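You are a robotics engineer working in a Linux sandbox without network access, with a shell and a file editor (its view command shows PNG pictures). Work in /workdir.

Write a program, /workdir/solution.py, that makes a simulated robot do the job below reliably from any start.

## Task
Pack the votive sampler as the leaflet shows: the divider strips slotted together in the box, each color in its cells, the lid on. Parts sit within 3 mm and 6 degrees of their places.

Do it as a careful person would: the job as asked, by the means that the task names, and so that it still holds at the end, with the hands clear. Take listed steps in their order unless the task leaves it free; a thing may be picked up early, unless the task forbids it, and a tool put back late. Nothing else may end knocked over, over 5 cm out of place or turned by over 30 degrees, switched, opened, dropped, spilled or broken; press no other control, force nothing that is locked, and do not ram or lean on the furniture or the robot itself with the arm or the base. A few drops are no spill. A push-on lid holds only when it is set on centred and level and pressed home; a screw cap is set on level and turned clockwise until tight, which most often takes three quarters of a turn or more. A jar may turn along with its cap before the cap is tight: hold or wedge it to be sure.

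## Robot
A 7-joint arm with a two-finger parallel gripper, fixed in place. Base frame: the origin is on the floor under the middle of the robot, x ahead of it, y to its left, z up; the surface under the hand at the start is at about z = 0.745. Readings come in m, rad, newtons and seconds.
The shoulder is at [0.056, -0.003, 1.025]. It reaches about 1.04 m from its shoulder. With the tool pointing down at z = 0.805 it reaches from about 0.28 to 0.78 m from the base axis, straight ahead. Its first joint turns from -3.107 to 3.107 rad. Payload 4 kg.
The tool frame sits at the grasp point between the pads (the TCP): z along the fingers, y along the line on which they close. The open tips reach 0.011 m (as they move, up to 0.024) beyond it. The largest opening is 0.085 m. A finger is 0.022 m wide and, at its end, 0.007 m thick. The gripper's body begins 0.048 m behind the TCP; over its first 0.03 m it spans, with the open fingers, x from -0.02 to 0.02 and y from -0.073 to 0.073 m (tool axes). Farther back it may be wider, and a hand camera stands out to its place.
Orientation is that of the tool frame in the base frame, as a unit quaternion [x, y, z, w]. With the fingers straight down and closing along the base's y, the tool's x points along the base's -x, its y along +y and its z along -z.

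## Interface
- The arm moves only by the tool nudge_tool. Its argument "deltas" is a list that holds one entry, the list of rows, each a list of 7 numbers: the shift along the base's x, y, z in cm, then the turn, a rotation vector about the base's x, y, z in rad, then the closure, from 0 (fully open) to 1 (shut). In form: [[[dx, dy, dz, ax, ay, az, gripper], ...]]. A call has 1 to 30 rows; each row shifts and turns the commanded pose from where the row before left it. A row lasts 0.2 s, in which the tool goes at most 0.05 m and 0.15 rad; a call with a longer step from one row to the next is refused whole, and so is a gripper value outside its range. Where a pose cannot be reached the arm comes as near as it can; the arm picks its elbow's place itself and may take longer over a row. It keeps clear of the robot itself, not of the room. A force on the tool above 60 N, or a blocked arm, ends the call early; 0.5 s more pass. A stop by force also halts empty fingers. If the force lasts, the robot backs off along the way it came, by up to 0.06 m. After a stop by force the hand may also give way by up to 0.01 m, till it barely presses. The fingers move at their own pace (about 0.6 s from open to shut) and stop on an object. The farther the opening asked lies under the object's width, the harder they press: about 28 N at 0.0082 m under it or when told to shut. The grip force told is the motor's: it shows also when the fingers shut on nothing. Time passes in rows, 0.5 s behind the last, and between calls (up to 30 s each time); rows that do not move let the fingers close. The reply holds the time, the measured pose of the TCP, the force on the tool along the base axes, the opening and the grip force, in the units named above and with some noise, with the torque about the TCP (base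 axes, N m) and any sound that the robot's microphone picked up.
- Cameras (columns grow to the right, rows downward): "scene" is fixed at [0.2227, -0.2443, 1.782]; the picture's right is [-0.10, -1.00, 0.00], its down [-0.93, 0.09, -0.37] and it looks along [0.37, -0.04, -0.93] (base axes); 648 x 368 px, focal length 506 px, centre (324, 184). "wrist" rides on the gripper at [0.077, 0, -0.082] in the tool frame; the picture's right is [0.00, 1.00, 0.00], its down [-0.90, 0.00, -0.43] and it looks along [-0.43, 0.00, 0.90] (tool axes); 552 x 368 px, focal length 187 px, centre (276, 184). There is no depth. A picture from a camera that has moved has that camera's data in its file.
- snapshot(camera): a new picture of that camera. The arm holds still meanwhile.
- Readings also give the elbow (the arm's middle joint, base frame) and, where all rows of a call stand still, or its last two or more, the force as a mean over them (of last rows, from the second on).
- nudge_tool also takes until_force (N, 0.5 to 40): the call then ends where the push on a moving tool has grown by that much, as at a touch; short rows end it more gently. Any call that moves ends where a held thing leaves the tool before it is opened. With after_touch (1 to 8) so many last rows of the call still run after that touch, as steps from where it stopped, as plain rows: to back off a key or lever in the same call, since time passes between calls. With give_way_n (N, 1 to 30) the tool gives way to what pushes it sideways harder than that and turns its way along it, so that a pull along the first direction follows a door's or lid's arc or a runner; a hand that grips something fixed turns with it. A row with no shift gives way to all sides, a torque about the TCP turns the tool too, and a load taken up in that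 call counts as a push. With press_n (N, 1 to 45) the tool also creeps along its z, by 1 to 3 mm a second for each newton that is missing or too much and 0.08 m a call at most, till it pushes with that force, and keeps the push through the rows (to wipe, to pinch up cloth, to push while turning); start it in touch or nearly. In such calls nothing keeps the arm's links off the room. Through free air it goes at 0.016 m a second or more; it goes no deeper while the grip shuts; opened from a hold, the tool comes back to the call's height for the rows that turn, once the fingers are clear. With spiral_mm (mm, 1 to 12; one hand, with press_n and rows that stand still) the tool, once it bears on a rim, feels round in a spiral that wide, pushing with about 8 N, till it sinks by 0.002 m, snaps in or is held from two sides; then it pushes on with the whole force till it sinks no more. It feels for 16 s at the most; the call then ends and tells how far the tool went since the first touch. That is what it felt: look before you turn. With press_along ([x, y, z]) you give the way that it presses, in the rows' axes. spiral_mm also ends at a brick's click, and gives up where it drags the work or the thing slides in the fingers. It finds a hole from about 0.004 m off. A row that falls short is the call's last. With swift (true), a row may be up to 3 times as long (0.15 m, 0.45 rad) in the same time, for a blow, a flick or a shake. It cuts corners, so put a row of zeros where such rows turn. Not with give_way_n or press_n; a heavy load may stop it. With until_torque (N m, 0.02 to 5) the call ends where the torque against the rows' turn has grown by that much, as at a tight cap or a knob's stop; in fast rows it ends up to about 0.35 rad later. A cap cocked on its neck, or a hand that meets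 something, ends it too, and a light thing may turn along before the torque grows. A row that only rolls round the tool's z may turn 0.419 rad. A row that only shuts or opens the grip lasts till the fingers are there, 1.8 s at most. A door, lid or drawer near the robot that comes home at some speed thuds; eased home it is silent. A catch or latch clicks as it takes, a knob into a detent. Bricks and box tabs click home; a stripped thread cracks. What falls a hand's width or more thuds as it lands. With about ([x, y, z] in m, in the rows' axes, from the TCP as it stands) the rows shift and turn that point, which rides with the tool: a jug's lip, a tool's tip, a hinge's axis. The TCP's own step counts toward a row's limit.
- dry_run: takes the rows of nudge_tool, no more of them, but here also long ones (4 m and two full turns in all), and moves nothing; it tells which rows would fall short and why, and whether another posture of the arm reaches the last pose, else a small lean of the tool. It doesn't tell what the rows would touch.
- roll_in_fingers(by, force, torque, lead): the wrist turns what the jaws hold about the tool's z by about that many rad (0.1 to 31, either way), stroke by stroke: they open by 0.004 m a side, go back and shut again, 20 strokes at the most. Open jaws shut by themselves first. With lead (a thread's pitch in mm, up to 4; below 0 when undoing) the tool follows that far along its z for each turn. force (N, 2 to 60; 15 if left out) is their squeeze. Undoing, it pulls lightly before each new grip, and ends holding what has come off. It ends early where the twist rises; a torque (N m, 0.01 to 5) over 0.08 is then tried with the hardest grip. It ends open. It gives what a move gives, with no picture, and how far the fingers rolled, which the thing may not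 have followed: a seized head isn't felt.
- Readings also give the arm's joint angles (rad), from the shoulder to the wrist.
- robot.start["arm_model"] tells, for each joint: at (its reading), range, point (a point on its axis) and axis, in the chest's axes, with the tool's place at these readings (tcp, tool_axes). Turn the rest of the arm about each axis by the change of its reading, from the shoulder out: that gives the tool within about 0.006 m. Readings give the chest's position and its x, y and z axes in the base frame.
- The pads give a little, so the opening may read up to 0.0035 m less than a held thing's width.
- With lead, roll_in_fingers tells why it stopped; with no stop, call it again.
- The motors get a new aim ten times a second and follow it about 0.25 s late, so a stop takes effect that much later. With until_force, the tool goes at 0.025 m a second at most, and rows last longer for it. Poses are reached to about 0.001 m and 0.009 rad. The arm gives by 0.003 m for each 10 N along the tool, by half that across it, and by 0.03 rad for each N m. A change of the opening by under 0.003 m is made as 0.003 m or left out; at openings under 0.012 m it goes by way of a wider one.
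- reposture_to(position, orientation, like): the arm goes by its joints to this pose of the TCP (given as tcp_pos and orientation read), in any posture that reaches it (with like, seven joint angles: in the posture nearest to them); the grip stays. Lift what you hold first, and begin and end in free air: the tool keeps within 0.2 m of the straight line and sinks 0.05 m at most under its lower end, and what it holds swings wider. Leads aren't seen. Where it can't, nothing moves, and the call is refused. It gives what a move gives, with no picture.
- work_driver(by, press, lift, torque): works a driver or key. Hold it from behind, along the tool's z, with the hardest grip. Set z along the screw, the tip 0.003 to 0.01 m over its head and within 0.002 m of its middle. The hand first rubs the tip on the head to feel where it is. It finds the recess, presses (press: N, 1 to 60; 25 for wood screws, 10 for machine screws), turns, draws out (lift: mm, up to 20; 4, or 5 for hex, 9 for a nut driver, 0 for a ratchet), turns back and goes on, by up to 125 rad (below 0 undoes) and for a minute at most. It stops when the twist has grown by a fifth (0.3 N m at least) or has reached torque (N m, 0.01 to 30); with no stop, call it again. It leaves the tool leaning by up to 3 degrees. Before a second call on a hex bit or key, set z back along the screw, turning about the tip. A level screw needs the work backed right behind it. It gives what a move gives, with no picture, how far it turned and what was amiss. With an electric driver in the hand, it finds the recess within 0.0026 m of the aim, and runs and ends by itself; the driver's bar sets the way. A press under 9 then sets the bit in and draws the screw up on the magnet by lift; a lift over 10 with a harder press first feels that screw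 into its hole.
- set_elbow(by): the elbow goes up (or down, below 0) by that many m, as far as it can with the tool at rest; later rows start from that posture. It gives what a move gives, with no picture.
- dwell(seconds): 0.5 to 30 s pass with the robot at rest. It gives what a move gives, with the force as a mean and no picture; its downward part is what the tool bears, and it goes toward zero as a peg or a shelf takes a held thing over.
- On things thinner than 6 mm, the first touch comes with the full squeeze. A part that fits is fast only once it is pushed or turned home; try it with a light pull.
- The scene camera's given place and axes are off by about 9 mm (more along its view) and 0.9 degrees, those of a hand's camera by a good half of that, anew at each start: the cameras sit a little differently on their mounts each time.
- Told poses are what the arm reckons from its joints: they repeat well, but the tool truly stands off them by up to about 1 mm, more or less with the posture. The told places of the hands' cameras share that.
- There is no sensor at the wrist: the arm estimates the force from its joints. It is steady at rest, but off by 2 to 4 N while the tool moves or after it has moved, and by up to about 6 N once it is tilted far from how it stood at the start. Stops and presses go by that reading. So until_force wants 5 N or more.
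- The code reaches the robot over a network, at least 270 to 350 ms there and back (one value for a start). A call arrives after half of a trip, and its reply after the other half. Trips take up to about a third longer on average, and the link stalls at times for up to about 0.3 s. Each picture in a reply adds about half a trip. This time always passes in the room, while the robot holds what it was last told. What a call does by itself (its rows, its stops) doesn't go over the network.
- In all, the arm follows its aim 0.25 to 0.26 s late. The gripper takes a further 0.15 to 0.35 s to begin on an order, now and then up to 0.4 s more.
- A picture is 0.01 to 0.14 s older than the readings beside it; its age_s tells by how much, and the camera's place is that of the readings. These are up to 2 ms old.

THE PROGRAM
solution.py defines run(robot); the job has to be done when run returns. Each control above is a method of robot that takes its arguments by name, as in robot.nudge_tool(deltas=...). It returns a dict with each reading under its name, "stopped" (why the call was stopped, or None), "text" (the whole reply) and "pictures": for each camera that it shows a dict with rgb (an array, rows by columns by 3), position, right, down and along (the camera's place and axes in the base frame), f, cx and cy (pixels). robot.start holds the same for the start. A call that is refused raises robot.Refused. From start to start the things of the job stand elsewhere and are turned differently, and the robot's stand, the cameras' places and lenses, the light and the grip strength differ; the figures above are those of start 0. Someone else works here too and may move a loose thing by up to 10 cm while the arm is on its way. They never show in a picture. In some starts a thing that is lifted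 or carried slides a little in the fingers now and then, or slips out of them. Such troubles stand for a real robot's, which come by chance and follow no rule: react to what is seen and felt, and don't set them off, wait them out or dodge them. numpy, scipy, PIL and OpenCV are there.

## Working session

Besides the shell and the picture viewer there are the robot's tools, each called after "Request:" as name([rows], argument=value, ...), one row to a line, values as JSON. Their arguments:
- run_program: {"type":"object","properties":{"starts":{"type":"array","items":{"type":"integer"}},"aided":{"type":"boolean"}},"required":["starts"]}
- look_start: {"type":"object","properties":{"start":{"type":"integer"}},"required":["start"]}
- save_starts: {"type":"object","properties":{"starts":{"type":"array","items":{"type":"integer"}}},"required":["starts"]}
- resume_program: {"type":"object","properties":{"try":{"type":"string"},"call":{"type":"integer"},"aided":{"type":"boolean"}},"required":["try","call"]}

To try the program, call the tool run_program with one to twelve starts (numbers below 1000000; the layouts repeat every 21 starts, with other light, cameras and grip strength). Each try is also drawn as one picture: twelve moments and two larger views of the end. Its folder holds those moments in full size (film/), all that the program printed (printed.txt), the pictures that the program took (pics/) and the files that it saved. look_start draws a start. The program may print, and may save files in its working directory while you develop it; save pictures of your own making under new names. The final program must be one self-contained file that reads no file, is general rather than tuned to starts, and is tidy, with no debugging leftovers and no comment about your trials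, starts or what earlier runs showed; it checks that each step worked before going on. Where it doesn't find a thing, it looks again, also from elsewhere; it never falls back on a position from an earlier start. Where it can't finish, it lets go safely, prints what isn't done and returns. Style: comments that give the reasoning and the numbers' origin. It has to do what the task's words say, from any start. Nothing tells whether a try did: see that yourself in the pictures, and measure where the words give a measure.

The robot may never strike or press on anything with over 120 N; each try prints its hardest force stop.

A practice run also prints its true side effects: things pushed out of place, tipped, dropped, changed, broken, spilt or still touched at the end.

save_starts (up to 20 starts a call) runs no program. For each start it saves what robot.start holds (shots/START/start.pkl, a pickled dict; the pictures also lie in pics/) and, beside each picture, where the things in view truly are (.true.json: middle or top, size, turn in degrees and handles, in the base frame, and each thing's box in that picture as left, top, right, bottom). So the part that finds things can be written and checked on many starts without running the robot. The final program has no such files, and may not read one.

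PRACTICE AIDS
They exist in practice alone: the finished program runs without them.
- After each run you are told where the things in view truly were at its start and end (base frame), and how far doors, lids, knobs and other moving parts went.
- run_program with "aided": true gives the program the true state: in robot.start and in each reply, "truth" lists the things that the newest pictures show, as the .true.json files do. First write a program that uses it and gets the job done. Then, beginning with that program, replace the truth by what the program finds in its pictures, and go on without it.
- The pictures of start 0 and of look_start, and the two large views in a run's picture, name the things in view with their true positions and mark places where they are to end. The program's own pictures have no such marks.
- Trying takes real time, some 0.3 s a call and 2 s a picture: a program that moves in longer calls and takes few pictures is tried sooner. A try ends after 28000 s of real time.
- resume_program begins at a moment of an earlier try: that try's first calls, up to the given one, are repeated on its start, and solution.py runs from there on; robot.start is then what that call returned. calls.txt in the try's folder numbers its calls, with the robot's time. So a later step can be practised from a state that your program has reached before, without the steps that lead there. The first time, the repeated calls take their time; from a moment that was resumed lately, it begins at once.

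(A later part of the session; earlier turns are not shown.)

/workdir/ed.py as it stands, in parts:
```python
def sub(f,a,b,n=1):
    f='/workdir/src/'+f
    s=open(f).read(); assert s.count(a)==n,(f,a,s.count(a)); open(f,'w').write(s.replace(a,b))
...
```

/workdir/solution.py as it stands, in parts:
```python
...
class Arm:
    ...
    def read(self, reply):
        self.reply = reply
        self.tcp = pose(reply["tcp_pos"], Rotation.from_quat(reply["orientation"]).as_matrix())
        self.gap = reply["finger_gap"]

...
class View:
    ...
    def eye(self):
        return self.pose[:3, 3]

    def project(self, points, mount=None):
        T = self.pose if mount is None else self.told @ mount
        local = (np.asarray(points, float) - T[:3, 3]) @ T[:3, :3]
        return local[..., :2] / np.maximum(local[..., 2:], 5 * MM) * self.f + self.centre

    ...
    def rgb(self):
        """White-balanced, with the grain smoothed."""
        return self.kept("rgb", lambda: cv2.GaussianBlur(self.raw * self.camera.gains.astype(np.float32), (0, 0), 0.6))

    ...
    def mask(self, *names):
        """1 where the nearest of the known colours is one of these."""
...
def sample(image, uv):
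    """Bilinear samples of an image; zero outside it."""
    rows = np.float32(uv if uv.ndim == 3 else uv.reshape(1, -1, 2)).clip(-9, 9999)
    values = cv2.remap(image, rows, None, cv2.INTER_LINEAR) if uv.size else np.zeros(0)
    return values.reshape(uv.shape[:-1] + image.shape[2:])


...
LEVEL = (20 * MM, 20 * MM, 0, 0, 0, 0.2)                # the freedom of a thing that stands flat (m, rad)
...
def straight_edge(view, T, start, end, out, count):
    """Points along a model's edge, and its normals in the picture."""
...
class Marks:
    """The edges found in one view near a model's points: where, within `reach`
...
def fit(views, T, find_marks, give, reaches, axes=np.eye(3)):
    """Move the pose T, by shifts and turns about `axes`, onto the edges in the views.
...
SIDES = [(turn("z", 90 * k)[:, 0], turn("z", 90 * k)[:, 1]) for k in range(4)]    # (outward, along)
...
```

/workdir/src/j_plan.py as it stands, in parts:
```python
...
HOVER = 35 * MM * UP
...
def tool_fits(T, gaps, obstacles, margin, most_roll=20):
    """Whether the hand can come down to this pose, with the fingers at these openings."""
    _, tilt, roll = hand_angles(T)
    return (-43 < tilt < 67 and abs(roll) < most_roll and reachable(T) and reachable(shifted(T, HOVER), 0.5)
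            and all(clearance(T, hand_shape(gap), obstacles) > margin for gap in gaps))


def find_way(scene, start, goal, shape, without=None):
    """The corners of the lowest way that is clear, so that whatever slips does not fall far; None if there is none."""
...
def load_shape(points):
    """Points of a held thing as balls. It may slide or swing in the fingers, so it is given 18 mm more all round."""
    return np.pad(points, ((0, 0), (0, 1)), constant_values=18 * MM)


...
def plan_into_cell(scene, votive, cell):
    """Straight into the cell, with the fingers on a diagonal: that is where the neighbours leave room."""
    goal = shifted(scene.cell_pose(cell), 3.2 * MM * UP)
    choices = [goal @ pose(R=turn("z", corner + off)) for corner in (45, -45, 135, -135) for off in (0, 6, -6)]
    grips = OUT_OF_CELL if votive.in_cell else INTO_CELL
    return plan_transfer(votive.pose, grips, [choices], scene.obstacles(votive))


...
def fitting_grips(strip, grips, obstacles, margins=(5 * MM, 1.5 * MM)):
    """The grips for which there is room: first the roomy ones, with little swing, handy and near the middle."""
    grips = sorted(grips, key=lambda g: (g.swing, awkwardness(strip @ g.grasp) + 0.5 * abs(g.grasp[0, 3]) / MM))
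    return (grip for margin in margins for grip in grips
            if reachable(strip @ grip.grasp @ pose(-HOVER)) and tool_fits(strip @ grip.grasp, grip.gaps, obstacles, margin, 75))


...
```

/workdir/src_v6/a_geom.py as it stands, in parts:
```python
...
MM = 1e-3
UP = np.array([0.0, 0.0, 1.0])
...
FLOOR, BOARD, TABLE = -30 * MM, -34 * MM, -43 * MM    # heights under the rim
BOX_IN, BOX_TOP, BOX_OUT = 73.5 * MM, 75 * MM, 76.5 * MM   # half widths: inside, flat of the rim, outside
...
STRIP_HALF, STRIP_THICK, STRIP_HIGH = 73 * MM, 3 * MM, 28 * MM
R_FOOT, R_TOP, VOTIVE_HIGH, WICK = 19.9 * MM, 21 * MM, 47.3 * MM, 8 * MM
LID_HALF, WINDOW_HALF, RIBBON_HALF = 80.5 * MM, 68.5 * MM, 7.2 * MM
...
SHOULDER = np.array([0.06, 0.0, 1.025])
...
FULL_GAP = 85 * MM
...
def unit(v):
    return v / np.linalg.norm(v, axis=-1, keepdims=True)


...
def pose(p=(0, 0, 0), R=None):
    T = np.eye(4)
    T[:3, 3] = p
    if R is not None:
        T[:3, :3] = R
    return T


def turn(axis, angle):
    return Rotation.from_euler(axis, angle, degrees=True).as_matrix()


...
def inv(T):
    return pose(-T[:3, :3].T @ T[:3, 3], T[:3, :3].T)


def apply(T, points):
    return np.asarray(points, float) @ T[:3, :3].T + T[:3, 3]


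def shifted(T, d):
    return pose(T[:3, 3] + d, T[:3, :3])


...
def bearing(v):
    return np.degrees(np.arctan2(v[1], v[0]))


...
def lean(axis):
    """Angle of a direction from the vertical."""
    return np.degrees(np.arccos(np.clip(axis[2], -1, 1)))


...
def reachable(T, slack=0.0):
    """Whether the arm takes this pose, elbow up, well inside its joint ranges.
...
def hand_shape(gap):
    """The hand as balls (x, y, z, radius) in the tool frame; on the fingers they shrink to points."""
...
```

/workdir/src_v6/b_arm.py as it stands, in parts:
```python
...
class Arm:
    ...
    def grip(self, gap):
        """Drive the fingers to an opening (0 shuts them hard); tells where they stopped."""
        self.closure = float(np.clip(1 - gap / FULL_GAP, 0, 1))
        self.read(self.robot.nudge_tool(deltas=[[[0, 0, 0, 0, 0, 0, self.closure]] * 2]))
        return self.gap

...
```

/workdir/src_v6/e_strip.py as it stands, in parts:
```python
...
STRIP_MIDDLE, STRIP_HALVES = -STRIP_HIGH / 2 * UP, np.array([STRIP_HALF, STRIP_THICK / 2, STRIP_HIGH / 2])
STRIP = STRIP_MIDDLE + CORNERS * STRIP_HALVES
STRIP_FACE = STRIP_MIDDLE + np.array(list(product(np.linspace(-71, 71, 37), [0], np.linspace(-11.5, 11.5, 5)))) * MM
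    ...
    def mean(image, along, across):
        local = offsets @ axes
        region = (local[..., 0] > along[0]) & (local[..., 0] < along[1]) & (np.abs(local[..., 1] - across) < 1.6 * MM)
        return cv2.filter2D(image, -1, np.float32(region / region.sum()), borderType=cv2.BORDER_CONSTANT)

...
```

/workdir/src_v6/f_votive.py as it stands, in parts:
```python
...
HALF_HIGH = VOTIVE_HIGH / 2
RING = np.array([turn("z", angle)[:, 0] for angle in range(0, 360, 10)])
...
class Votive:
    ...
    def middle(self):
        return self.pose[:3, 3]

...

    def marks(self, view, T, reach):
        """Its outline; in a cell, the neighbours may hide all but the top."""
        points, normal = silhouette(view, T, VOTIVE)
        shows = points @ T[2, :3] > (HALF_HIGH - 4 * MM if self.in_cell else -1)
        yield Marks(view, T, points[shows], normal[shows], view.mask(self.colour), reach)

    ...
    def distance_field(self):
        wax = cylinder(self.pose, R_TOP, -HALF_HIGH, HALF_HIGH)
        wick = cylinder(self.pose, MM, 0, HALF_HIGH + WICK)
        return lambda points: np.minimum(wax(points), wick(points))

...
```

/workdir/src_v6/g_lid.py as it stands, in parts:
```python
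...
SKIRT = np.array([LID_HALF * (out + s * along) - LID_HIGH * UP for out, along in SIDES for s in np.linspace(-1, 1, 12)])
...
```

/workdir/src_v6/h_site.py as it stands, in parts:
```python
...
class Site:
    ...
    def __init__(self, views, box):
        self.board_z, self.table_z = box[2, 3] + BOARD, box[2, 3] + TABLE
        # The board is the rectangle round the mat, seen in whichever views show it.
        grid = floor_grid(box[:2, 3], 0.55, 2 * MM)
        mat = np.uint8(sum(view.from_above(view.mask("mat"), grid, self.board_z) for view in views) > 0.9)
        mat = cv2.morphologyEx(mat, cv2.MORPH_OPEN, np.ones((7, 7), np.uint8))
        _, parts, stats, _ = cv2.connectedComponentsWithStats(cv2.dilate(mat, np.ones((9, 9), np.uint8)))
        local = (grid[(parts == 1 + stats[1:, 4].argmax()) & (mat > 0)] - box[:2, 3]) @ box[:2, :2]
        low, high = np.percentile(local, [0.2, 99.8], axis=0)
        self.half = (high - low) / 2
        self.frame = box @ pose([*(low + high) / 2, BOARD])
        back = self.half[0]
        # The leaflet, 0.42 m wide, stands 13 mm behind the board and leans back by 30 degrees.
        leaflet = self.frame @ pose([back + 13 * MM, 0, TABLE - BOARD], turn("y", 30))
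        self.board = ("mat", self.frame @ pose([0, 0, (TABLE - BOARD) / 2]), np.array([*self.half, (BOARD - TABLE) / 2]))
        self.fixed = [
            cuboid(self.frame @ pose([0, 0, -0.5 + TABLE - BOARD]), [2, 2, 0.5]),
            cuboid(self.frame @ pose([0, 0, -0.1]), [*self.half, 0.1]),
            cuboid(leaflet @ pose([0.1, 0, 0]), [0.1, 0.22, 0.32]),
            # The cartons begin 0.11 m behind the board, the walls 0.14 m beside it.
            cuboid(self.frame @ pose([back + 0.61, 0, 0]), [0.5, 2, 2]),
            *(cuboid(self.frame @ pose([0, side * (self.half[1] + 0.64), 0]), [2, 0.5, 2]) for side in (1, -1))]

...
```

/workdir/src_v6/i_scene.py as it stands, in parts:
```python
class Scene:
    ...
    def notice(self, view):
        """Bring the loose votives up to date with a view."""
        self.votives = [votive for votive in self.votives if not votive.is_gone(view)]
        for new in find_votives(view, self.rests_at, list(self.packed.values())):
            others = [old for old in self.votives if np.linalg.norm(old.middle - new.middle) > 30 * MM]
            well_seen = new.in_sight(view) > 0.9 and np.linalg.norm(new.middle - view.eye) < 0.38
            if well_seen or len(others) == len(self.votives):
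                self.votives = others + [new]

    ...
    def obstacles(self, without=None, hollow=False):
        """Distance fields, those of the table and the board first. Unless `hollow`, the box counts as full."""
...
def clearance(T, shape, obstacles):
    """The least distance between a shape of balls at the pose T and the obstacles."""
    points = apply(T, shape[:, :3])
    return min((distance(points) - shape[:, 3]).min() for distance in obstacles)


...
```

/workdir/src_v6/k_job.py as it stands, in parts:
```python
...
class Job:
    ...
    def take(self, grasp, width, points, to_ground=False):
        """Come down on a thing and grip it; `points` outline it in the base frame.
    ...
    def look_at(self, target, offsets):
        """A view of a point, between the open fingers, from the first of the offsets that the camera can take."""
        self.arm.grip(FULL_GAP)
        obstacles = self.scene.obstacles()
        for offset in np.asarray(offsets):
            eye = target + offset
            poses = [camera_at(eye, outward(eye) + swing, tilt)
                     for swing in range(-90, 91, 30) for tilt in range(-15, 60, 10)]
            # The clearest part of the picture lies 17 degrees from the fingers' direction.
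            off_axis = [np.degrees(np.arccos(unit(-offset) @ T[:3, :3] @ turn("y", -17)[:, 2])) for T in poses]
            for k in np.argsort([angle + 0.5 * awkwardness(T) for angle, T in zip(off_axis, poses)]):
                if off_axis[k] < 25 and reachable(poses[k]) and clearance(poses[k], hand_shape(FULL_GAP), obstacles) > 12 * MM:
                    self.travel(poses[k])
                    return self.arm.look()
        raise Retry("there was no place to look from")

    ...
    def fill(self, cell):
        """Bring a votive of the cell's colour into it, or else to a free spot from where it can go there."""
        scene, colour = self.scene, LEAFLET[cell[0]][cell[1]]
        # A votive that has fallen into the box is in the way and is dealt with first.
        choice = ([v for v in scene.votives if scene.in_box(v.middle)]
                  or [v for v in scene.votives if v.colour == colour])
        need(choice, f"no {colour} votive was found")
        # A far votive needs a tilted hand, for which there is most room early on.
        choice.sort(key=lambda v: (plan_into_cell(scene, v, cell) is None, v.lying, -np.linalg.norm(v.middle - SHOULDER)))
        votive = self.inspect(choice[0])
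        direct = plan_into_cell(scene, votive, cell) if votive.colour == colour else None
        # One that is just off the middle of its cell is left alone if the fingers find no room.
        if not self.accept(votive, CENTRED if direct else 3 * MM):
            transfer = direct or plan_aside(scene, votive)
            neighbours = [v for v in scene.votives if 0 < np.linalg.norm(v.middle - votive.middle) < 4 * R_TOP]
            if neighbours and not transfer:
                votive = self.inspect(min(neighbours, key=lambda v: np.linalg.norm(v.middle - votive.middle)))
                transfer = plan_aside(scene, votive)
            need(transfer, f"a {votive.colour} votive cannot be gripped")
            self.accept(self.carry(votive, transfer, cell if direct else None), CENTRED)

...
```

```bash
cd /workdir && for f in src/*.py; do echo "$f: head='$(head -c 3 $f | od -c | head -1)' tail='$(tail -c 3 $f | od -c | head -1)'"; done; awk 'length>125 {print FILENAME": "FNR": "length}' src/*.py; python - <<'E'
import ast,re
s=open('solution.py').read()
t=ast.parse(s)
names=set()
for n in ast.walk(t):
    if isinstance(n,(ast.FunctionDef,ast.ClassDef)): names.add(n.name)
    if isinstance(n,ast.Name) and isinstance(n.ctx,ast.Store): names.add(n.id)
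    if isinstance(n,ast.Attribute) and isinstance(n.ctx,ast.Store): names.add(n.attr)
    if isinstance(n,ast.arg): names.add(n.arg)
for n in sorted(names):
    if len(re.findall(r'\b'+re.escape(n)+r'\b',s))<2: print('unused',n)
E
```

```text
src/a_geom.py: head='0000000   "   "   "' tail='0000000   )  \n  \n'
src/b_arm.py: head='0000000  \n   #    ' tail='0000000   )  \n  \n'
src/c_view.py: head='0000000  \n   #    ' tail='0000000   )  \n  \n'
src/d_box.py: head='0000000  \n   #    ' tail='0000000   e  \n  \n'
src/e_strip.py: head='0000000  \n   #    ' tail='0000000   ]   )  \n'
src/f_votive.py: head='0000000  \n   #    ' tail='0000000   d  \n  \n'
src/g_lid.py: head='0000000  \n   #    ' tail='0000000   n   e  \n'
src/h_site.py: head='0000000  \n   #    ' tail='0000000   M  \n  \n'
src/i_scene.py: head='0000000  \n   c   l' tail='0000000   )  \n  \n'
src/j_plan.py: head='0000000  \n   #    ' tail='0000000   n   e  \n'
src/k_job.py: head='0000000  \n   #    ' tail='0000000   "   )  \n'
src/a_geom.py: 182: 126
src/e_strip.py: 139: 129
src/f_votive.py: 50: 129
src/i_scene.py: 43: 130
src/j_plan.py: 201: 128
src/j_plan.py: 211: 139
src/k_job.py: 92: 127
src/k_job.py: 243: 126
src/k_job.py: 494: 132
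```

```bash
cd /workdir && cat ed.py; echo >> src/e_strip.py; echo >> src/g_lid.py; echo >> src/j_plan.py; awk 'length>120 {print FILENAME": "FNR": "length": "$0}' src/*.py
```

```text
def sub(f,a,b,n=1):
    f='/workdir/src/'+f
    s=open(f).read(); assert s.count(a)==n,(f,a,s.count(a)); open(f,'w').write(s.replace(a,b))
def cut(f,a,b,new):
    f='/workdir/src/'+f
    s=open(f).read(); assert s.count(a)==1,(f,a,s.count(a)); i=s.index(a); j=s.index(b,i) if b else len(s)
    open(f,'w').write(s[:i]+new+s[j:])
src/a_geom.py: 182: 126:     """The pose with the hand tilted toward upright until it can be turned freely: wrist bent down, and little to the side."""
src/b_arm.py: 23: 123:         rows = [[*map(float, (B - A)[:3, 3] * 100), *map(float, Rotation.from_matrix(B[:3, :3] @ A[:3, :3].T).as_rotvec()),
src/e_strip.py: 54: 122:         far_side = np.where((grid - view.eye[:2]) @ axes[:, 1] > 0, mean(mat, length, 6 * MM), mean(mat, length, -6 * MM))
src/e_strip.py: 88: 122:     slope = np.linalg.norm(line[10:-6, column] - line[6:-10, column], axis=1) * (np.abs(np.arange(len(score)) - row) <= 7)
src/e_strip.py: 139: 129:     points = np.array(list(product(np.arange(-7, 8), (-25, 25), depths))).reshape(15, -1, 3) @ [[1, 0, 0], [1, 0, 0], [0, 0, -1]]
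src/f_votive.py: 50: 129:         near = np.array([(HALF_HIGH + h) * end + r * RING for h in np.arange(0, WICK, MM) for r in np.arange(0, 3 * MM, MM / 2)])
src/f_votive.py: 107: 122:                 if share > 0.5 and all(np.linalg.norm(votive.middle - v.middle) > 1.5 * R_FOOT for v in (*known, *found)):
src/g_lid.py: 14: 125:             edge = straight_edge(view, lid, RIBBON_HALF * side + 25 * MM * out, RIBBON_HALF * side + 76 * MM * out, side, 12)
src/g_lid.py: 16: 125:             edge = straight_edge(view, lid, WINDOW_HALF * out + 12 * MM * side, WINDOW_HALF * out + 62 * MM * side, -out, 12)
src/g_lid.py: 33: 121:             score = cv2.filter2D(ribbon, -1, cross / cross.sum() - beside / beside.sum(), borderType=cv2.BORDER_CONSTANT)
src/h_site.py: 44: 121:         self.board = ("mat", self.frame @ pose([0, 0, (TABLE - BOARD) / 2]), np.array([*self.half, (BOARD - TABLE) / 2]))
src/i_scene.py: 41: 122:         solids = [("white", pose(BOX_TOP * out + BOARD / 2 * UP, turn("z", bearing(out))), np.array([1.5, 76.5, 17]) * MM)
src/i_scene.py: 43: 130:         solids += [("brown", pose(np.array([x, y, -17]) * MM), np.array([5, 2.5, 13]) * MM) for x in (-25, 25) for y in (-71, 71)]
src/i_scene.py: 48: 125:         floor = ("ground", self.box @ pose([0, 0, (FLOOR + BOARD) / 2]), np.array([LID_HALF, LID_HALF, (FLOOR - BOARD) / 2]))
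src/i_scene.py: 53: 124:         return self.rack + [(colour, T @ pose(STRIP_MIDDLE), STRIP_HALVES) for colour, T in self.strips if T is not without]
src/i_scene.py: 60: 121:         fields += [votive.distance_field() for votive in (*self.votives, *self.packed.values()) if votive is not without]
src/j_plan.py: 29: 121: # One that has rolled up against something is taken by its ends, with the tips 4 mm short of the wick, or off its middle.
src/j_plan.py: 42: 122:     across = unit(np.cross(UP, axis)) if lean(axis) % 175 > 5 else unit(np.cross(axis, (T[:3, 3] - SHOULDER) * [1, 1, 0]))
src/j_plan.py: 140: 121:         # The tool's axis meets the knob's 7 mm under its top, and the fingertips' lowest corner stays 2 mm over the lid.
src/j_plan.py: 150: 121:     return next((t for t in options if find_way(scene, shifted(t.grasp, HOVER), shifted(t.goal, 2 * HOVER) @ inv(t.held),
src/j_plan.py: 201: 128:             if reachable(strip @ grip.grasp @ pose(-HOVER)) and tool_fits(strip @ grip.grasp, grip.gaps, obstacles, margin, 75))
src/j_plan.py: 211: 139:             if (tool_fits(goal @ inv(grip.held), [15 * MM], obstacles, 2 * MM) and min(map(scene.site.inset, apply(goal, STRIP))) > 15 * MM
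src/j_plan.py: 240: 121:     """Where shut fingers can come down behind a strip's end, and the least shift along it that gives room to grip it."""
src/j_plan.py: 248: 122:             for margin, under, tilt, z in product((2 * MM, 0), (2 * MM, MM / 2), (0, 12, 25), (14, 18, 10, 22, 6, 26, 2)):
src/k_job.py: 92: 127:                 if off_axis[k] < 25 and reachable(poses[k]) and clearance(poses[k], hand_shape(FULL_GAP), obstacles) > 12 * MM:
src/k_job.py: 187: 125:             box, share = fit([view], pose([*rough[:2, 3], scene.box[2, 3]], turn("z", yaw)), box_marks, LEVEL, (10, 5, 2, 2))
src/k_job.py: 243: 126:         offsets = sorted((apply(place, [-0.02, y, 0.15]) - place[:3, 3] for y in (-0.06, 0.06)), key=lambda offset: offset[0])
src/k_job.py: 247: 123:         seen, share = fit([view], place, partial(divider_marks, colour), (0, 5 * MM, 0, 0, 0, 0.05), (3, 2), place[:3, :3])
src/k_job.py: 312: 122:         self.take(transfer.grasp, width, apply(transfer.grasp @ transfer.held, STRIP_FACE), to_ground=width > STRIP_THICK)
src/k_job.py: 344: 122:         choice.sort(key=lambda v: (plan_into_cell(scene, v, cell) is None, v.lying, -np.linalg.norm(v.middle - SHOULDER)))
src/k_job.py: 377: 123:         near = [v for v in scene.votives if v.colour == rough.colour and np.linalg.norm(v.middle - rough.middle) < 30 * MM]
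src/k_job.py: 382: 122:             ends = sorted((side * unit(rough.pose[:3, 2] * [1, 1, 0]) for side in (1, -1)), key=lambda d: -d @ back[:, 0])
src/k_job.py: 494: 132:         views = [self.look_at(scene.lid[:3, 3], [back @ [x, y, 0.19] for x in (-0.03, -0.07, -0.11, -0.15)]) for y in (0.04, -0.04)]
```

```bash
cd /workdir && cp -r src src_v7 && python - <<'E'
from ed import sub
sub('a_geom.py','"""The pose with the hand tilted toward upright until it can be turned freely: wrist bent down, and little to the side."""',
 '"""The pose with the hand tilted toward upright until it can be\n    turned freely: wrist bent down, and little to the side."""')
sub('b_arm.py','''        rows = [[*map(float, (B - A)[:3, 3] * 100), *map(float, Rotation.from_matrix(B[:3, :3] @ A[:3, :3].T).as_rotvec()),
                 self.closure] for A, B in zip(path, path[1:])]''',
'''        rows = [[*map(float, (B - A)[:3, 3] * 100),
                 *map(float, Rotation.from_matrix(B[:3, :3] @ A[:3, :3].T).as_rotvec()),
                 self.closure] for A, B in zip(path, path[1:])]''')
sub('e_strip.py','''far_side = np.where((grid - view.eye[:2]) @ axes[:, 1] > 0, mean(mat, length, 6 * MM), mean(mat, length, -6 * MM))''',
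'''far_side = np.where((grid - view.eye[:2]) @ axes[:, 1] > 0,
                            mean(mat, length, 6 * MM), mean(mat, length, -6 * MM))''')
sub('e_strip.py','''    slope = np.linalg.norm(line[10:-6, column] - line[6:-10, column], axis=1) * (np.abs(np.arange(len(score)) - row) <= 7)''',
'''    slope = np.linalg.norm(line[10:-6, column] - line[6:-10, column], axis=1)
    slope[np.abs(np.arange(len(score)) - row) > 7] = 0''')
sub('e_strip.py','''    points = np.array(list(product(np.arange(-7, 8), (-25, 25), depths))).reshape(15, -1, 3) @ [[1, 0, 0], [1, 0, 0], [0, 0, -1]]
    light = sum(np.log(sample(view.rgb[..., 0], view.project(apply(strip, points * MM))) + 4).mean(1) for view in views)''',
'''    points = np.array([[(slot + x, 0, -depth) for slot in (-25, 25) for depth in depths] for x in range(-7, 8)]) * MM
    light = sum(np.log(sample(view.rgb[..., 0], view.project(apply(strip, points))) + 4).mean(1) for view in views)''')
sub('f_votive.py','''        near = np.array([(HALF_HIGH + h) * end + r * RING for h in np.arange(0, WICK, MM) for r in np.arange(0, 3 * MM, MM / 2)])''',
'''        near = np.array([(HALF_HIGH + h) * end + r * RING
                         for h in np.arange(0, WICK, MM) for r in np.arange(0, 3 * MM, MM / 2)])''')
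sub('f_votive.py','''                if share > 0.5 and all(np.linalg.norm(votive.middle - v.middle) > 1.5 * R_FOOT for v in (*known, *found)):''',
'''                if share > 0.5 and all(v.apart(votive) > 1.5 * R_FOOT for v in (*known, *found)):''')
sub('f_votive.py','''    def marks(self, view, T, reach):
        """Its outline;''','''    def apart(self, other):
        return np.linalg.norm(self.middle - other.middle)

    def marks(self, view, T, reach):
        """Its outline;''')
sub('i_scene.py','np.linalg.norm(old.middle - new.middle) > 30 * MM','old.apart(new) > 30 * MM')
sub('k_job.py','0 < np.linalg.norm(v.middle - votive.middle) < 4 * R_TOP','0 < votive.apart(v) < 4 * R_TOP')
sub('k_job.py','key=lambda v: np.linalg.norm(v.middle - votive.middle)','key=votive.apart')
sub('k_job.py','np.linalg.norm(v.middle - rough.middle) < 30 * MM','rough.apart(v) < 30 * MM')
sub('g_lid.py','''            edge = straight_edge(view, lid, RIBBON_HALF * side + 25 * MM * out, RIBBON_HALF * side + 76 * MM * out, side, 12)
            yield Marks(view, lid, *edge, view.mask("ribbon", "brown"), reach)
            edge = straight_edge(view, lid, WINDOW_HALF * out + 12 * MM * side, WINDOW_HALF * out + 62 * MM * side, -out, 12)
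            yield Marks(view, lid, *edge, view.mask("lid"), min(reach, 6))''',
'''            ends = [RIBBON_HALF * side + far * MM * out for far in (25, 76)]
            yield Marks(view, lid, *straight_edge(view, lid, *ends, side, 12), view.mask("ribbon", "brown"), reach)
            ends = [WINDOW_HALF * out + far * MM * side for far in (12, 62)]
            yield Marks(view, lid, *straight_edge(view, lid, *ends, -out, 12), view.mask("lid"), min(reach, 6))''')
sub('g_lid.py','''            score = cv2.filter2D(ribbon, -1, cross / cross.sum() - beside / beside.sum(), borderType=cv2.BORDER_CONSTANT)''',
'''            kernel = cross / cross.sum() - beside / beside.sum()
            score = cv2.filter2D(ribbon, -1, kernel, borderType=cv2.BORDER_CONSTANT)''')
sub('h_site.py','''        self.board = ("mat", self.frame @ pose([0, 0, (TABLE - BOARD) / 2]), np.array([*self.half, (BOARD - TABLE) / 2]))''',
'''        thick = BOARD - TABLE
        self.board = ("mat", self.frame @ pose([0, 0, -thick / 2]), np.array([*self.half, thick / 2]))''')
sub('h_site.py','pose([back + 13 * MM, 0, TABLE - BOARD], turn("y", 30))','pose([back + 13 * MM, 0, -thick], turn("y", 30))')
sub('h_site.py','pose([0, 0, -0.5 + TABLE - BOARD])','pose([0, 0, -0.5 - thick])')
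sub('i_scene.py','''        solids = [("white", pose(BOX_TOP * out + BOARD / 2 * UP, turn("z", bearing(out))), np.array([1.5, 76.5, 17]) * MM)
                  for out, _ in SIDES]
        solids += [("brown", pose(np.array([x, y, -17]) * MM), np.array([5, 2.5, 13]) * MM) for x in (-25, 25) for y in (-71, 71)]''',
'''        wall, guide = np.array([1.5, 76.5, 17]) * MM, np.array([5, 2.5, 13]) * MM
        solids = [("white", pose(BOX_TOP * out + BOARD / 2 * UP, turn("z", bearing(out))), wall) for out, _ in SIDES]
        solids += [("brown", pose(np.array([x, y, -17]) * MM), guide) for x in (-25, 25) for y in (-71, 71)]''')
sub('i_scene.py','''        floor = ("ground", self.box @ pose([0, 0, (FLOOR + BOARD) / 2]), np.array([LID_HALF, LID_HALF, (FLOOR - BOARD) / 2]))''',
'''        floor = ("ground", self.box @ pose([0, 0, (FLOOR + BOARD) / 2]),
                 np.array([LID_HALF, LID_HALF, (FLOOR - BOARD) / 2]))''')
sub('i_scene.py','''        return self.rack + [(colour, T @ pose(STRIP_MIDDLE), STRIP_HALVES) for colour, T in self.strips if T is not without]''',
'''        return self.rack + [(colour, T @ pose(STRIP_MIDDLE), STRIP_HALVES)
                            for colour, T in self.strips if T is not without]''')
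sub('i_scene.py','''[votive.distance_field() for votive in (*self.votives, *self.packed.values()) if votive is not without]''',
'''[v.distance_field() for v in (*self.votives, *self.packed.values()) if v is not without]''')
sub('j_plan.py','''# One that has rolled up against something is taken by its ends, with the tips 4 mm short of the wick, or off its middle.''',
'''# One that has rolled up against something is taken by its ends,
# with the tips 4 mm short of the wick, or else off its middle.''')
sub('j_plan.py','''    across = unit(np.cross(UP, axis)) if lean(axis) % 175 > 5 else unit(np.cross(axis, (T[:3, 3] - SHOULDER) * [1, 1, 0]))''',
'''    across = unit(np.cross(UP, axis) if lean(axis) % 175 > 5 else np.cross(axis, (T[:3, 3] - SHOULDER) * [1, 1, 0]))''')
sub('j_plan.py','''        # The tool's axis meets the knob's 7 mm under its top, and the fingertips' lowest corner stays 2 mm over the lid.''',
'''        # The tool's axis meets the knob's 7 mm under its top; the fingertips' lowest corner stays 2 mm over the lid.''')
sub('j_plan.py','''    return next((t for t in options if find_way(scene, shifted(t.grasp, HOVER), shifted(t.goal, 2 * HOVER) @ inv(t.held),
                                                load_shape(apply(t.held, SKIRT)), lid)), None)''',
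'''    for option in options:
        start, end = shifted(option.grasp, HOVER), shifted(option.goal, 2 * HOVER) @ inv(option.held)
        if find_way(scene, start, end, load_shape(apply(option.held, SKIRT)), lid):
            return option
    return None''')
sub('j_plan.py','''    return (grip for margin in margins for grip in grips
            if reachable(strip @ grip.grasp @ pose(-HOVER)) and tool_fits(strip @ grip.grasp, grip.gaps, obstacles, margin, 75))''',
'''    return (grip for margin in margins for grip in grips if reachable(strip @ grip.grasp @ pose(-HOVER))
            and tool_fits(strip @ grip.grasp, grip.gaps, obstacles, margin, most_roll=75))''')
sub('j_plan.py','''obstacles, 2 * MM) and min(map(scene.site.inset, apply(goal, STRIP))) > 15 * MM''',
'''obstacles, 2 * MM)
                    and min(map(scene.site.inset, apply(goal, STRIP))) > 15 * MM''')
sub('j_plan.py','''"""Where shut fingers can come down behind a strip's end, and the least shift along it that gives room to grip it."""''',
'''"""Where shut fingers can come down behind a strip's end, and the least push that gives room to grip it."""''')
sub('j_plan.py','''            for margin, under, tilt, z in product((2 * MM, 0), (2 * MM, MM / 2), (0, 12, 25), (14, 18, 10, 22, 6, 26, 2)):''',
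'''            depths = (14, 18, 10, 22, 6, 26, 2)
            for margin, under, tilt, z in product((2 * MM, 0), (2 * MM, MM / 2), (0, 12, 25), depths):''')
sub('k_job.py','''        obstacles = self.scene.obstacles()
        for offset in np.asarray(offsets):''','''        obstacles, shape = self.scene.obstacles(), hand_shape(FULL_GAP)
        for offset in np.asarray(offsets):''')
sub('k_job.py','clearance(poses[k], hand_shape(FULL_GAP), obstacles)','clearance(poses[k], shape, obstacles)')
sub('k_job.py','''            box, share = fit([view], pose([*rough[:2, 3], scene.box[2, 3]], turn("z", yaw)), box_marks, LEVEL, (10, 5, 2, 2))''',
'''            rough = pose([*rough[:2, 3], scene.box[2, 3]], turn("z", yaw))
            box, share = fit([view], rough, box_marks, LEVEL, (10, 5, 2, 2))''')
sub('k_job.py','''        offsets = sorted((apply(place, [-0.02, y, 0.15]) - place[:3, 3] for y in (-0.06, 0.06)), key=lambda offset: offset[0])''',
'''        offsets = sorted((place[:3, :3] @ [-0.02, y, 0.15] for y in (-0.06, 0.06)), key=lambda offset: offset[0])''')
sub('k_job.py','''        seen, share = fit([view], place, partial(divider_marks, colour), (0, 5 * MM, 0, 0, 0, 0.05), (3, 2), place[:3, :3])''',
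'''        marks = partial(divider_marks, colour)
        seen, share = fit([view], place, marks, (0, 5 * MM, 0, 0, 0, 0.05), (3, 2), place[:3, :3])''')
sub('k_job.py','''        self.take(transfer.grasp, width, apply(transfer.grasp @ transfer.held, STRIP_FACE), to_ground=width > STRIP_THICK)''',
'''        outline = apply(transfer.grasp @ transfer.held, STRIP_FACE)
        self.take(transfer.grasp, width, outline, to_ground=width > STRIP_THICK)''')
sub('k_job.py','''        choice.sort(key=lambda v: (plan_into_cell(scene, v, cell) is None, v.lying, -np.linalg.norm(v.middle - SHOULDER)))''',
'''        choice.sort(key=lambda v: (not plan_into_cell(scene, v, cell), v.lying, -np.linalg.norm(v.middle - SHOULDER)))''')
sub('k_job.py','''            ends = sorted((side * unit(rough.pose[:3, 2] * [1, 1, 0]) for side in (1, -1)), key=lambda d: -d @ back[:, 0])''',
'''            axis = unit(rough.pose[:3, 2] * [1, 1, 0])
            ends = sorted((axis, -axis), key=lambda end: -end @ back[:, 0])''')
sub('k_job.py','''        views = [self.look_at(scene.lid[:3, 3], [back @ [x, y, 0.19] for x in (-0.03, -0.07, -0.11, -0.15)]) for y in (0.04, -0.04)]''',
'''        views = [self.look_at(scene.lid[:3, 3], [back @ [x, y, 0.19] for x in (-0.03, -0.07, -0.11, -0.15)])
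                 for y in (0.04, -0.04)]''')
E
./build.sh final; awk 'length>120 {print FILENAME": "FNR": "length": "$0}' src/*.py; grep -n -B3 '^# ---' solution.py | head -80; cat dev_tail.py | head -80
```

```text
1888 solution.py
48-    """A step did not work: the job looks again and repeats it."""
49-
50-
51:# ---------------------------------------------------------------- geometry
--
224-    return pose(eye - R @ CAMERA_SEAT, R)
225-
226-
227:# --------------------------------------------------------------------- arm
--
302-        return View(self.robot.snapshot(camera="wrist")["pictures"]["wrist"], self.tcp, self.gap, self.camera)
303-
304-
305:# ---------------------------------------------------------------- pictures
--
420-    view.camera.gains = 150 / np.median(pixels[(light >= low) & (light <= high)], axis=0)
421-
422-
423:# ----------------------------------------------------------- fitting models
--
514-    return T, np.sum(np.abs(errors(v)) < 1.2) / sum(m.expected for m in marks)
515-
516-
517:# --------------------------------------------------------------------- box
--
592-    return box if share > 0.7 else None
593-
594-
595:# ------------------------------------------------------------------ strips
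--
752-    return max(strip, turned, key=lambda T: slot_contrast(views, colour, T) + 0.03 * T[2, 2])
753-
754-
755:# ----------------------------------------------------------------- votives
--
867-    return found
868-
869-
870:# --------------------------------------------------------------------- lid
--
910-    return None
911-
912-
913:# ------------------------------------------------------------ the workplace
--
1064-    return 0.15 * abs(heading - outward(T[:3, 3])) + abs(tilt) + 3 * abs(roll)
1065-
1066-
1067:# ---------------------------------------------------------------- planning
--
1325-    return None
1326-
1327-
1328:# ----------------------------------------------------------------- the job

# ---- dev hooks
import pickle as _pk, sys as _sys, traceback as _tb, time as _tm
import warnings;warnings.filterwarnings('ignore',message='Gimbal')
np.set_printoptions(precision=4, suppress=True, linewidth=250)
_L=[];_f=[None];_depth=[0]
def _w(*a):
    if _f[0] is None:_f[0]=open('dev.log','w')
    print('  '*_depth[0]+' '.join(map(str,a)),file=_f[0],flush=True)
def _s(x):
    if isinstance(x,np.ndarray) and x.shape==(4,4):
        if x[2,2]<-0.3: return 'H[%.1f %.1f %.1f|%.1f %.1f %.1f]'%(*x[:3,3]*1e3,*hand_angles(x))
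        return 'T[%.1f %.1f %.1f|%.1f %.1f %.1f]'%(*x[:3,3]*1e3,*Rotation.from_matrix(x[:3,:3]).as_euler('ZYX',degrees=True))
    if isinstance(x,(float,np.floating)):return '%.4g'%x
    if isinstance(x,(list,tuple)):return '('+','.join(_s(k) for k in x[:12])+')'
    if isinstance(x,View):return 'v%d'%getattr(x,'n',-1)
    if isinstance(x,(Arm,Job)):return ''
    if hasattr(x,'colour') and hasattr(x,'pose'):return x.colour+_s(x.pose)
    if isinstance(x,Transfer):return 'grasp'+_s(x.grasp)+' gap %.0f to'%(x.gap*1e3)+_s(x.goal@inv(x.held))
    if isinstance(x,Site):return ''
    if callable(x):return getattr(x,'__name__','f')
    return ' '.join(str(x).split())[:90]
class _R:
    def __init__(s,r):s.r=r;s.start=r.start;s.Refused=r.Refused;s.n=0;_R.me=s
    def __getattr__(s,k):
        def f(**a):
            s.n+=1;o=getattr(s.r,k)(**a);s.last=o
            if k!='snapshot':
                T=pose(o['tcp_pos'],Rotation.from_quat(o['orientation']).as_matrix())
                snd=[l for l in o['text'].splitlines() if any(w in l.lower() for w in ('sound','heard','thud','click'))]
                _w('#%d'%s.n,k[:5],len(a['deltas'][0]) if 'deltas' in a else '',a.get('until_force',''),'t=%.1f'%o['time'],_s(T),'F',np.round(o['wrist_force'],1),'M',np.round(o['wrist_torque'],2),'gap %.1f'%(o['finger_gap']*1e3),o['gripper_force'],'J',np.degrees(o['joint angles']).round().astype(int).tolist(),'STOP '+str(o['stopped']) if o['stopped'] else '',*snd)
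            return o
        return f
_QUIET=('unload','seeks_strips','next_strip','all_found','check_hold','overview','lift','track_box','take_in','look_at','travel','release','accept','step','pack','approach','votive_in_hand')
_look=Arm.look
def _lk(s):
    v=_look(s);o=s.robot.last;c=dict(o['pictures']['wrist']);v.n=len(_L)
    c['rgb']=cv2.imencode('.png',np.asarray(c['rgb'],np.uint8))[1].tobytes()
    c.update(tag=_sys._getframe(1).f_code.co_name,tcp=s.tcp,gap=s.gap,truth=o.get('truth'),call=s.robot.n,mount=s.camera.mount,gains=s.camera.gains);_L.append(c)
    _w('#%d'%s.robot.n,'look v%d'%v.n,c['tag']);return v
Arm.look=_lk
def _wrap(f,pre):
    def g(*a,**k):
        if not pre and _sys._getframe(1).f_code.co_name in('find_votives','fit_votive','find_strips','find_lid'):return f(*a,**k)
        if pre:_w('>',f.__name__,*map(_s,a),*['%s=%s'%(n,_s(x)) for n,x in k.items()]);_depth[0]+=1
        try:o=f(*a,**k)
        except BaseException as e:
            _w('!',f.__name__,repr(e));(print(f.__name__,_R.me.n,e) if _depth[0]==1 else 0);raise
        finally:_depth[0]-=pre
        if o is not None or not pre:_w('<',f.__name__,*([] if pre else map(_s,a[:3])),'=',_s(o))
        return o
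    g.__name__=f.__name__
    return g
for _n in 'calibrate first_sight find_strips find_lid fit_votive strip_end fit'.split():
    if _n in globals():globals()[_n]=_wrap(globals()[_n],0)
for _c in Job.__mro__[:-1]:
    for _n,_g in list(vars(_c).items()):
        if callable(_g) and _n[0]!='_' and _n not in globals().get('_QUIET',()):setattr(_c,_n,_wrap(_g,1))
_ff=find_fallen
def find_fallen(views,colour,solids,near):
    o=_ff(views,colour,solids,near);_L[-1]['ff']=dict(colour=colour,solids=solids,near=near,found=o,ids=[v.n for v in views],box=_J[0].scene.box,site=(_J[0].scene.site.frame,_J[0].scene.site.half))
    tr=[t for v in views for t in _L[v.n]['truth'] or [] if colour+' div' in t['name'] and all(np.linalg.norm(t['centre']-T[:3,3])>.005 for n,T,h in solids if h[0]>.07 and h[1]<.002)];c=near if o is None else apply(o,STRIP_MIDDLE)
    t=min(tr,key=lambda t:np.linalg.norm(t['centre']-c)) if tr else None
    m='FF v%d %s '%(views[0].n,colour)+('none' if o is None else 'at %s yaw %.0f lean %.0f'%(np.round(apply(inv(_J[0].scene.box),c)*1e3).astype(int).tolist(),wrap(bearing(o[:3,0]),180),lean(o[:3,2])))
    if t:m+=' | off %s yaw %.0f tilt %s'%(np.round((c-t['centre'])*1e3).astype(int).tolist(),wrap(t['yaw'],180),t['tilt'])
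    if t and globals().get('_CHEAT') and (o is None or np.linalg.norm(c-t['centre'])>.004 or min(abs(lean(o[:3,2])-t['tilt']),abs(180-lean(o[:3,2])-t['tilt']))>8):
        m+=' WRONG';p=np.degrees(np.arcsin(max(0,np.ptp(t['foot_top_z'])-.028*abs(np.cos(np.radians(t['tilt'])))-.003*np.sin(np.radians(t['tilt'])))/.146))
        r=np.degrees(np.arccos(np.clip(np.cos(np.radians(t['tilt']))/np.cos(np.radians(p)),-1,1)));ev=[strip_evidence(v,colour,solids) for v in views]
        o=max((pose(t['centre'],turn('ZYX',[t['yaw'],a*p,b*r]))@pose(-STRIP_MIDDLE) for a in(1,-1) for b in(1,-1)),key=lambda T:slot_contrast(views,colour,T)+sum(sample(e,v.project(apply(T,STRIP_FACE))).mean() for e,v in zip(ev,views)))
    _w(m);return o
_J=[];_ji=Job.__init__
def _ji1(s,r):_J.append(s);_ji(s,r)
Job.__init__=_ji1
_mv=Arm.move
def _move(s,*w,**k):
    _w('move',_s(w[-1]));return _mv(s,*w,**k)
Arm.move=_move
_run=run
def run(robot):
    try:_run(_R(robot))
```

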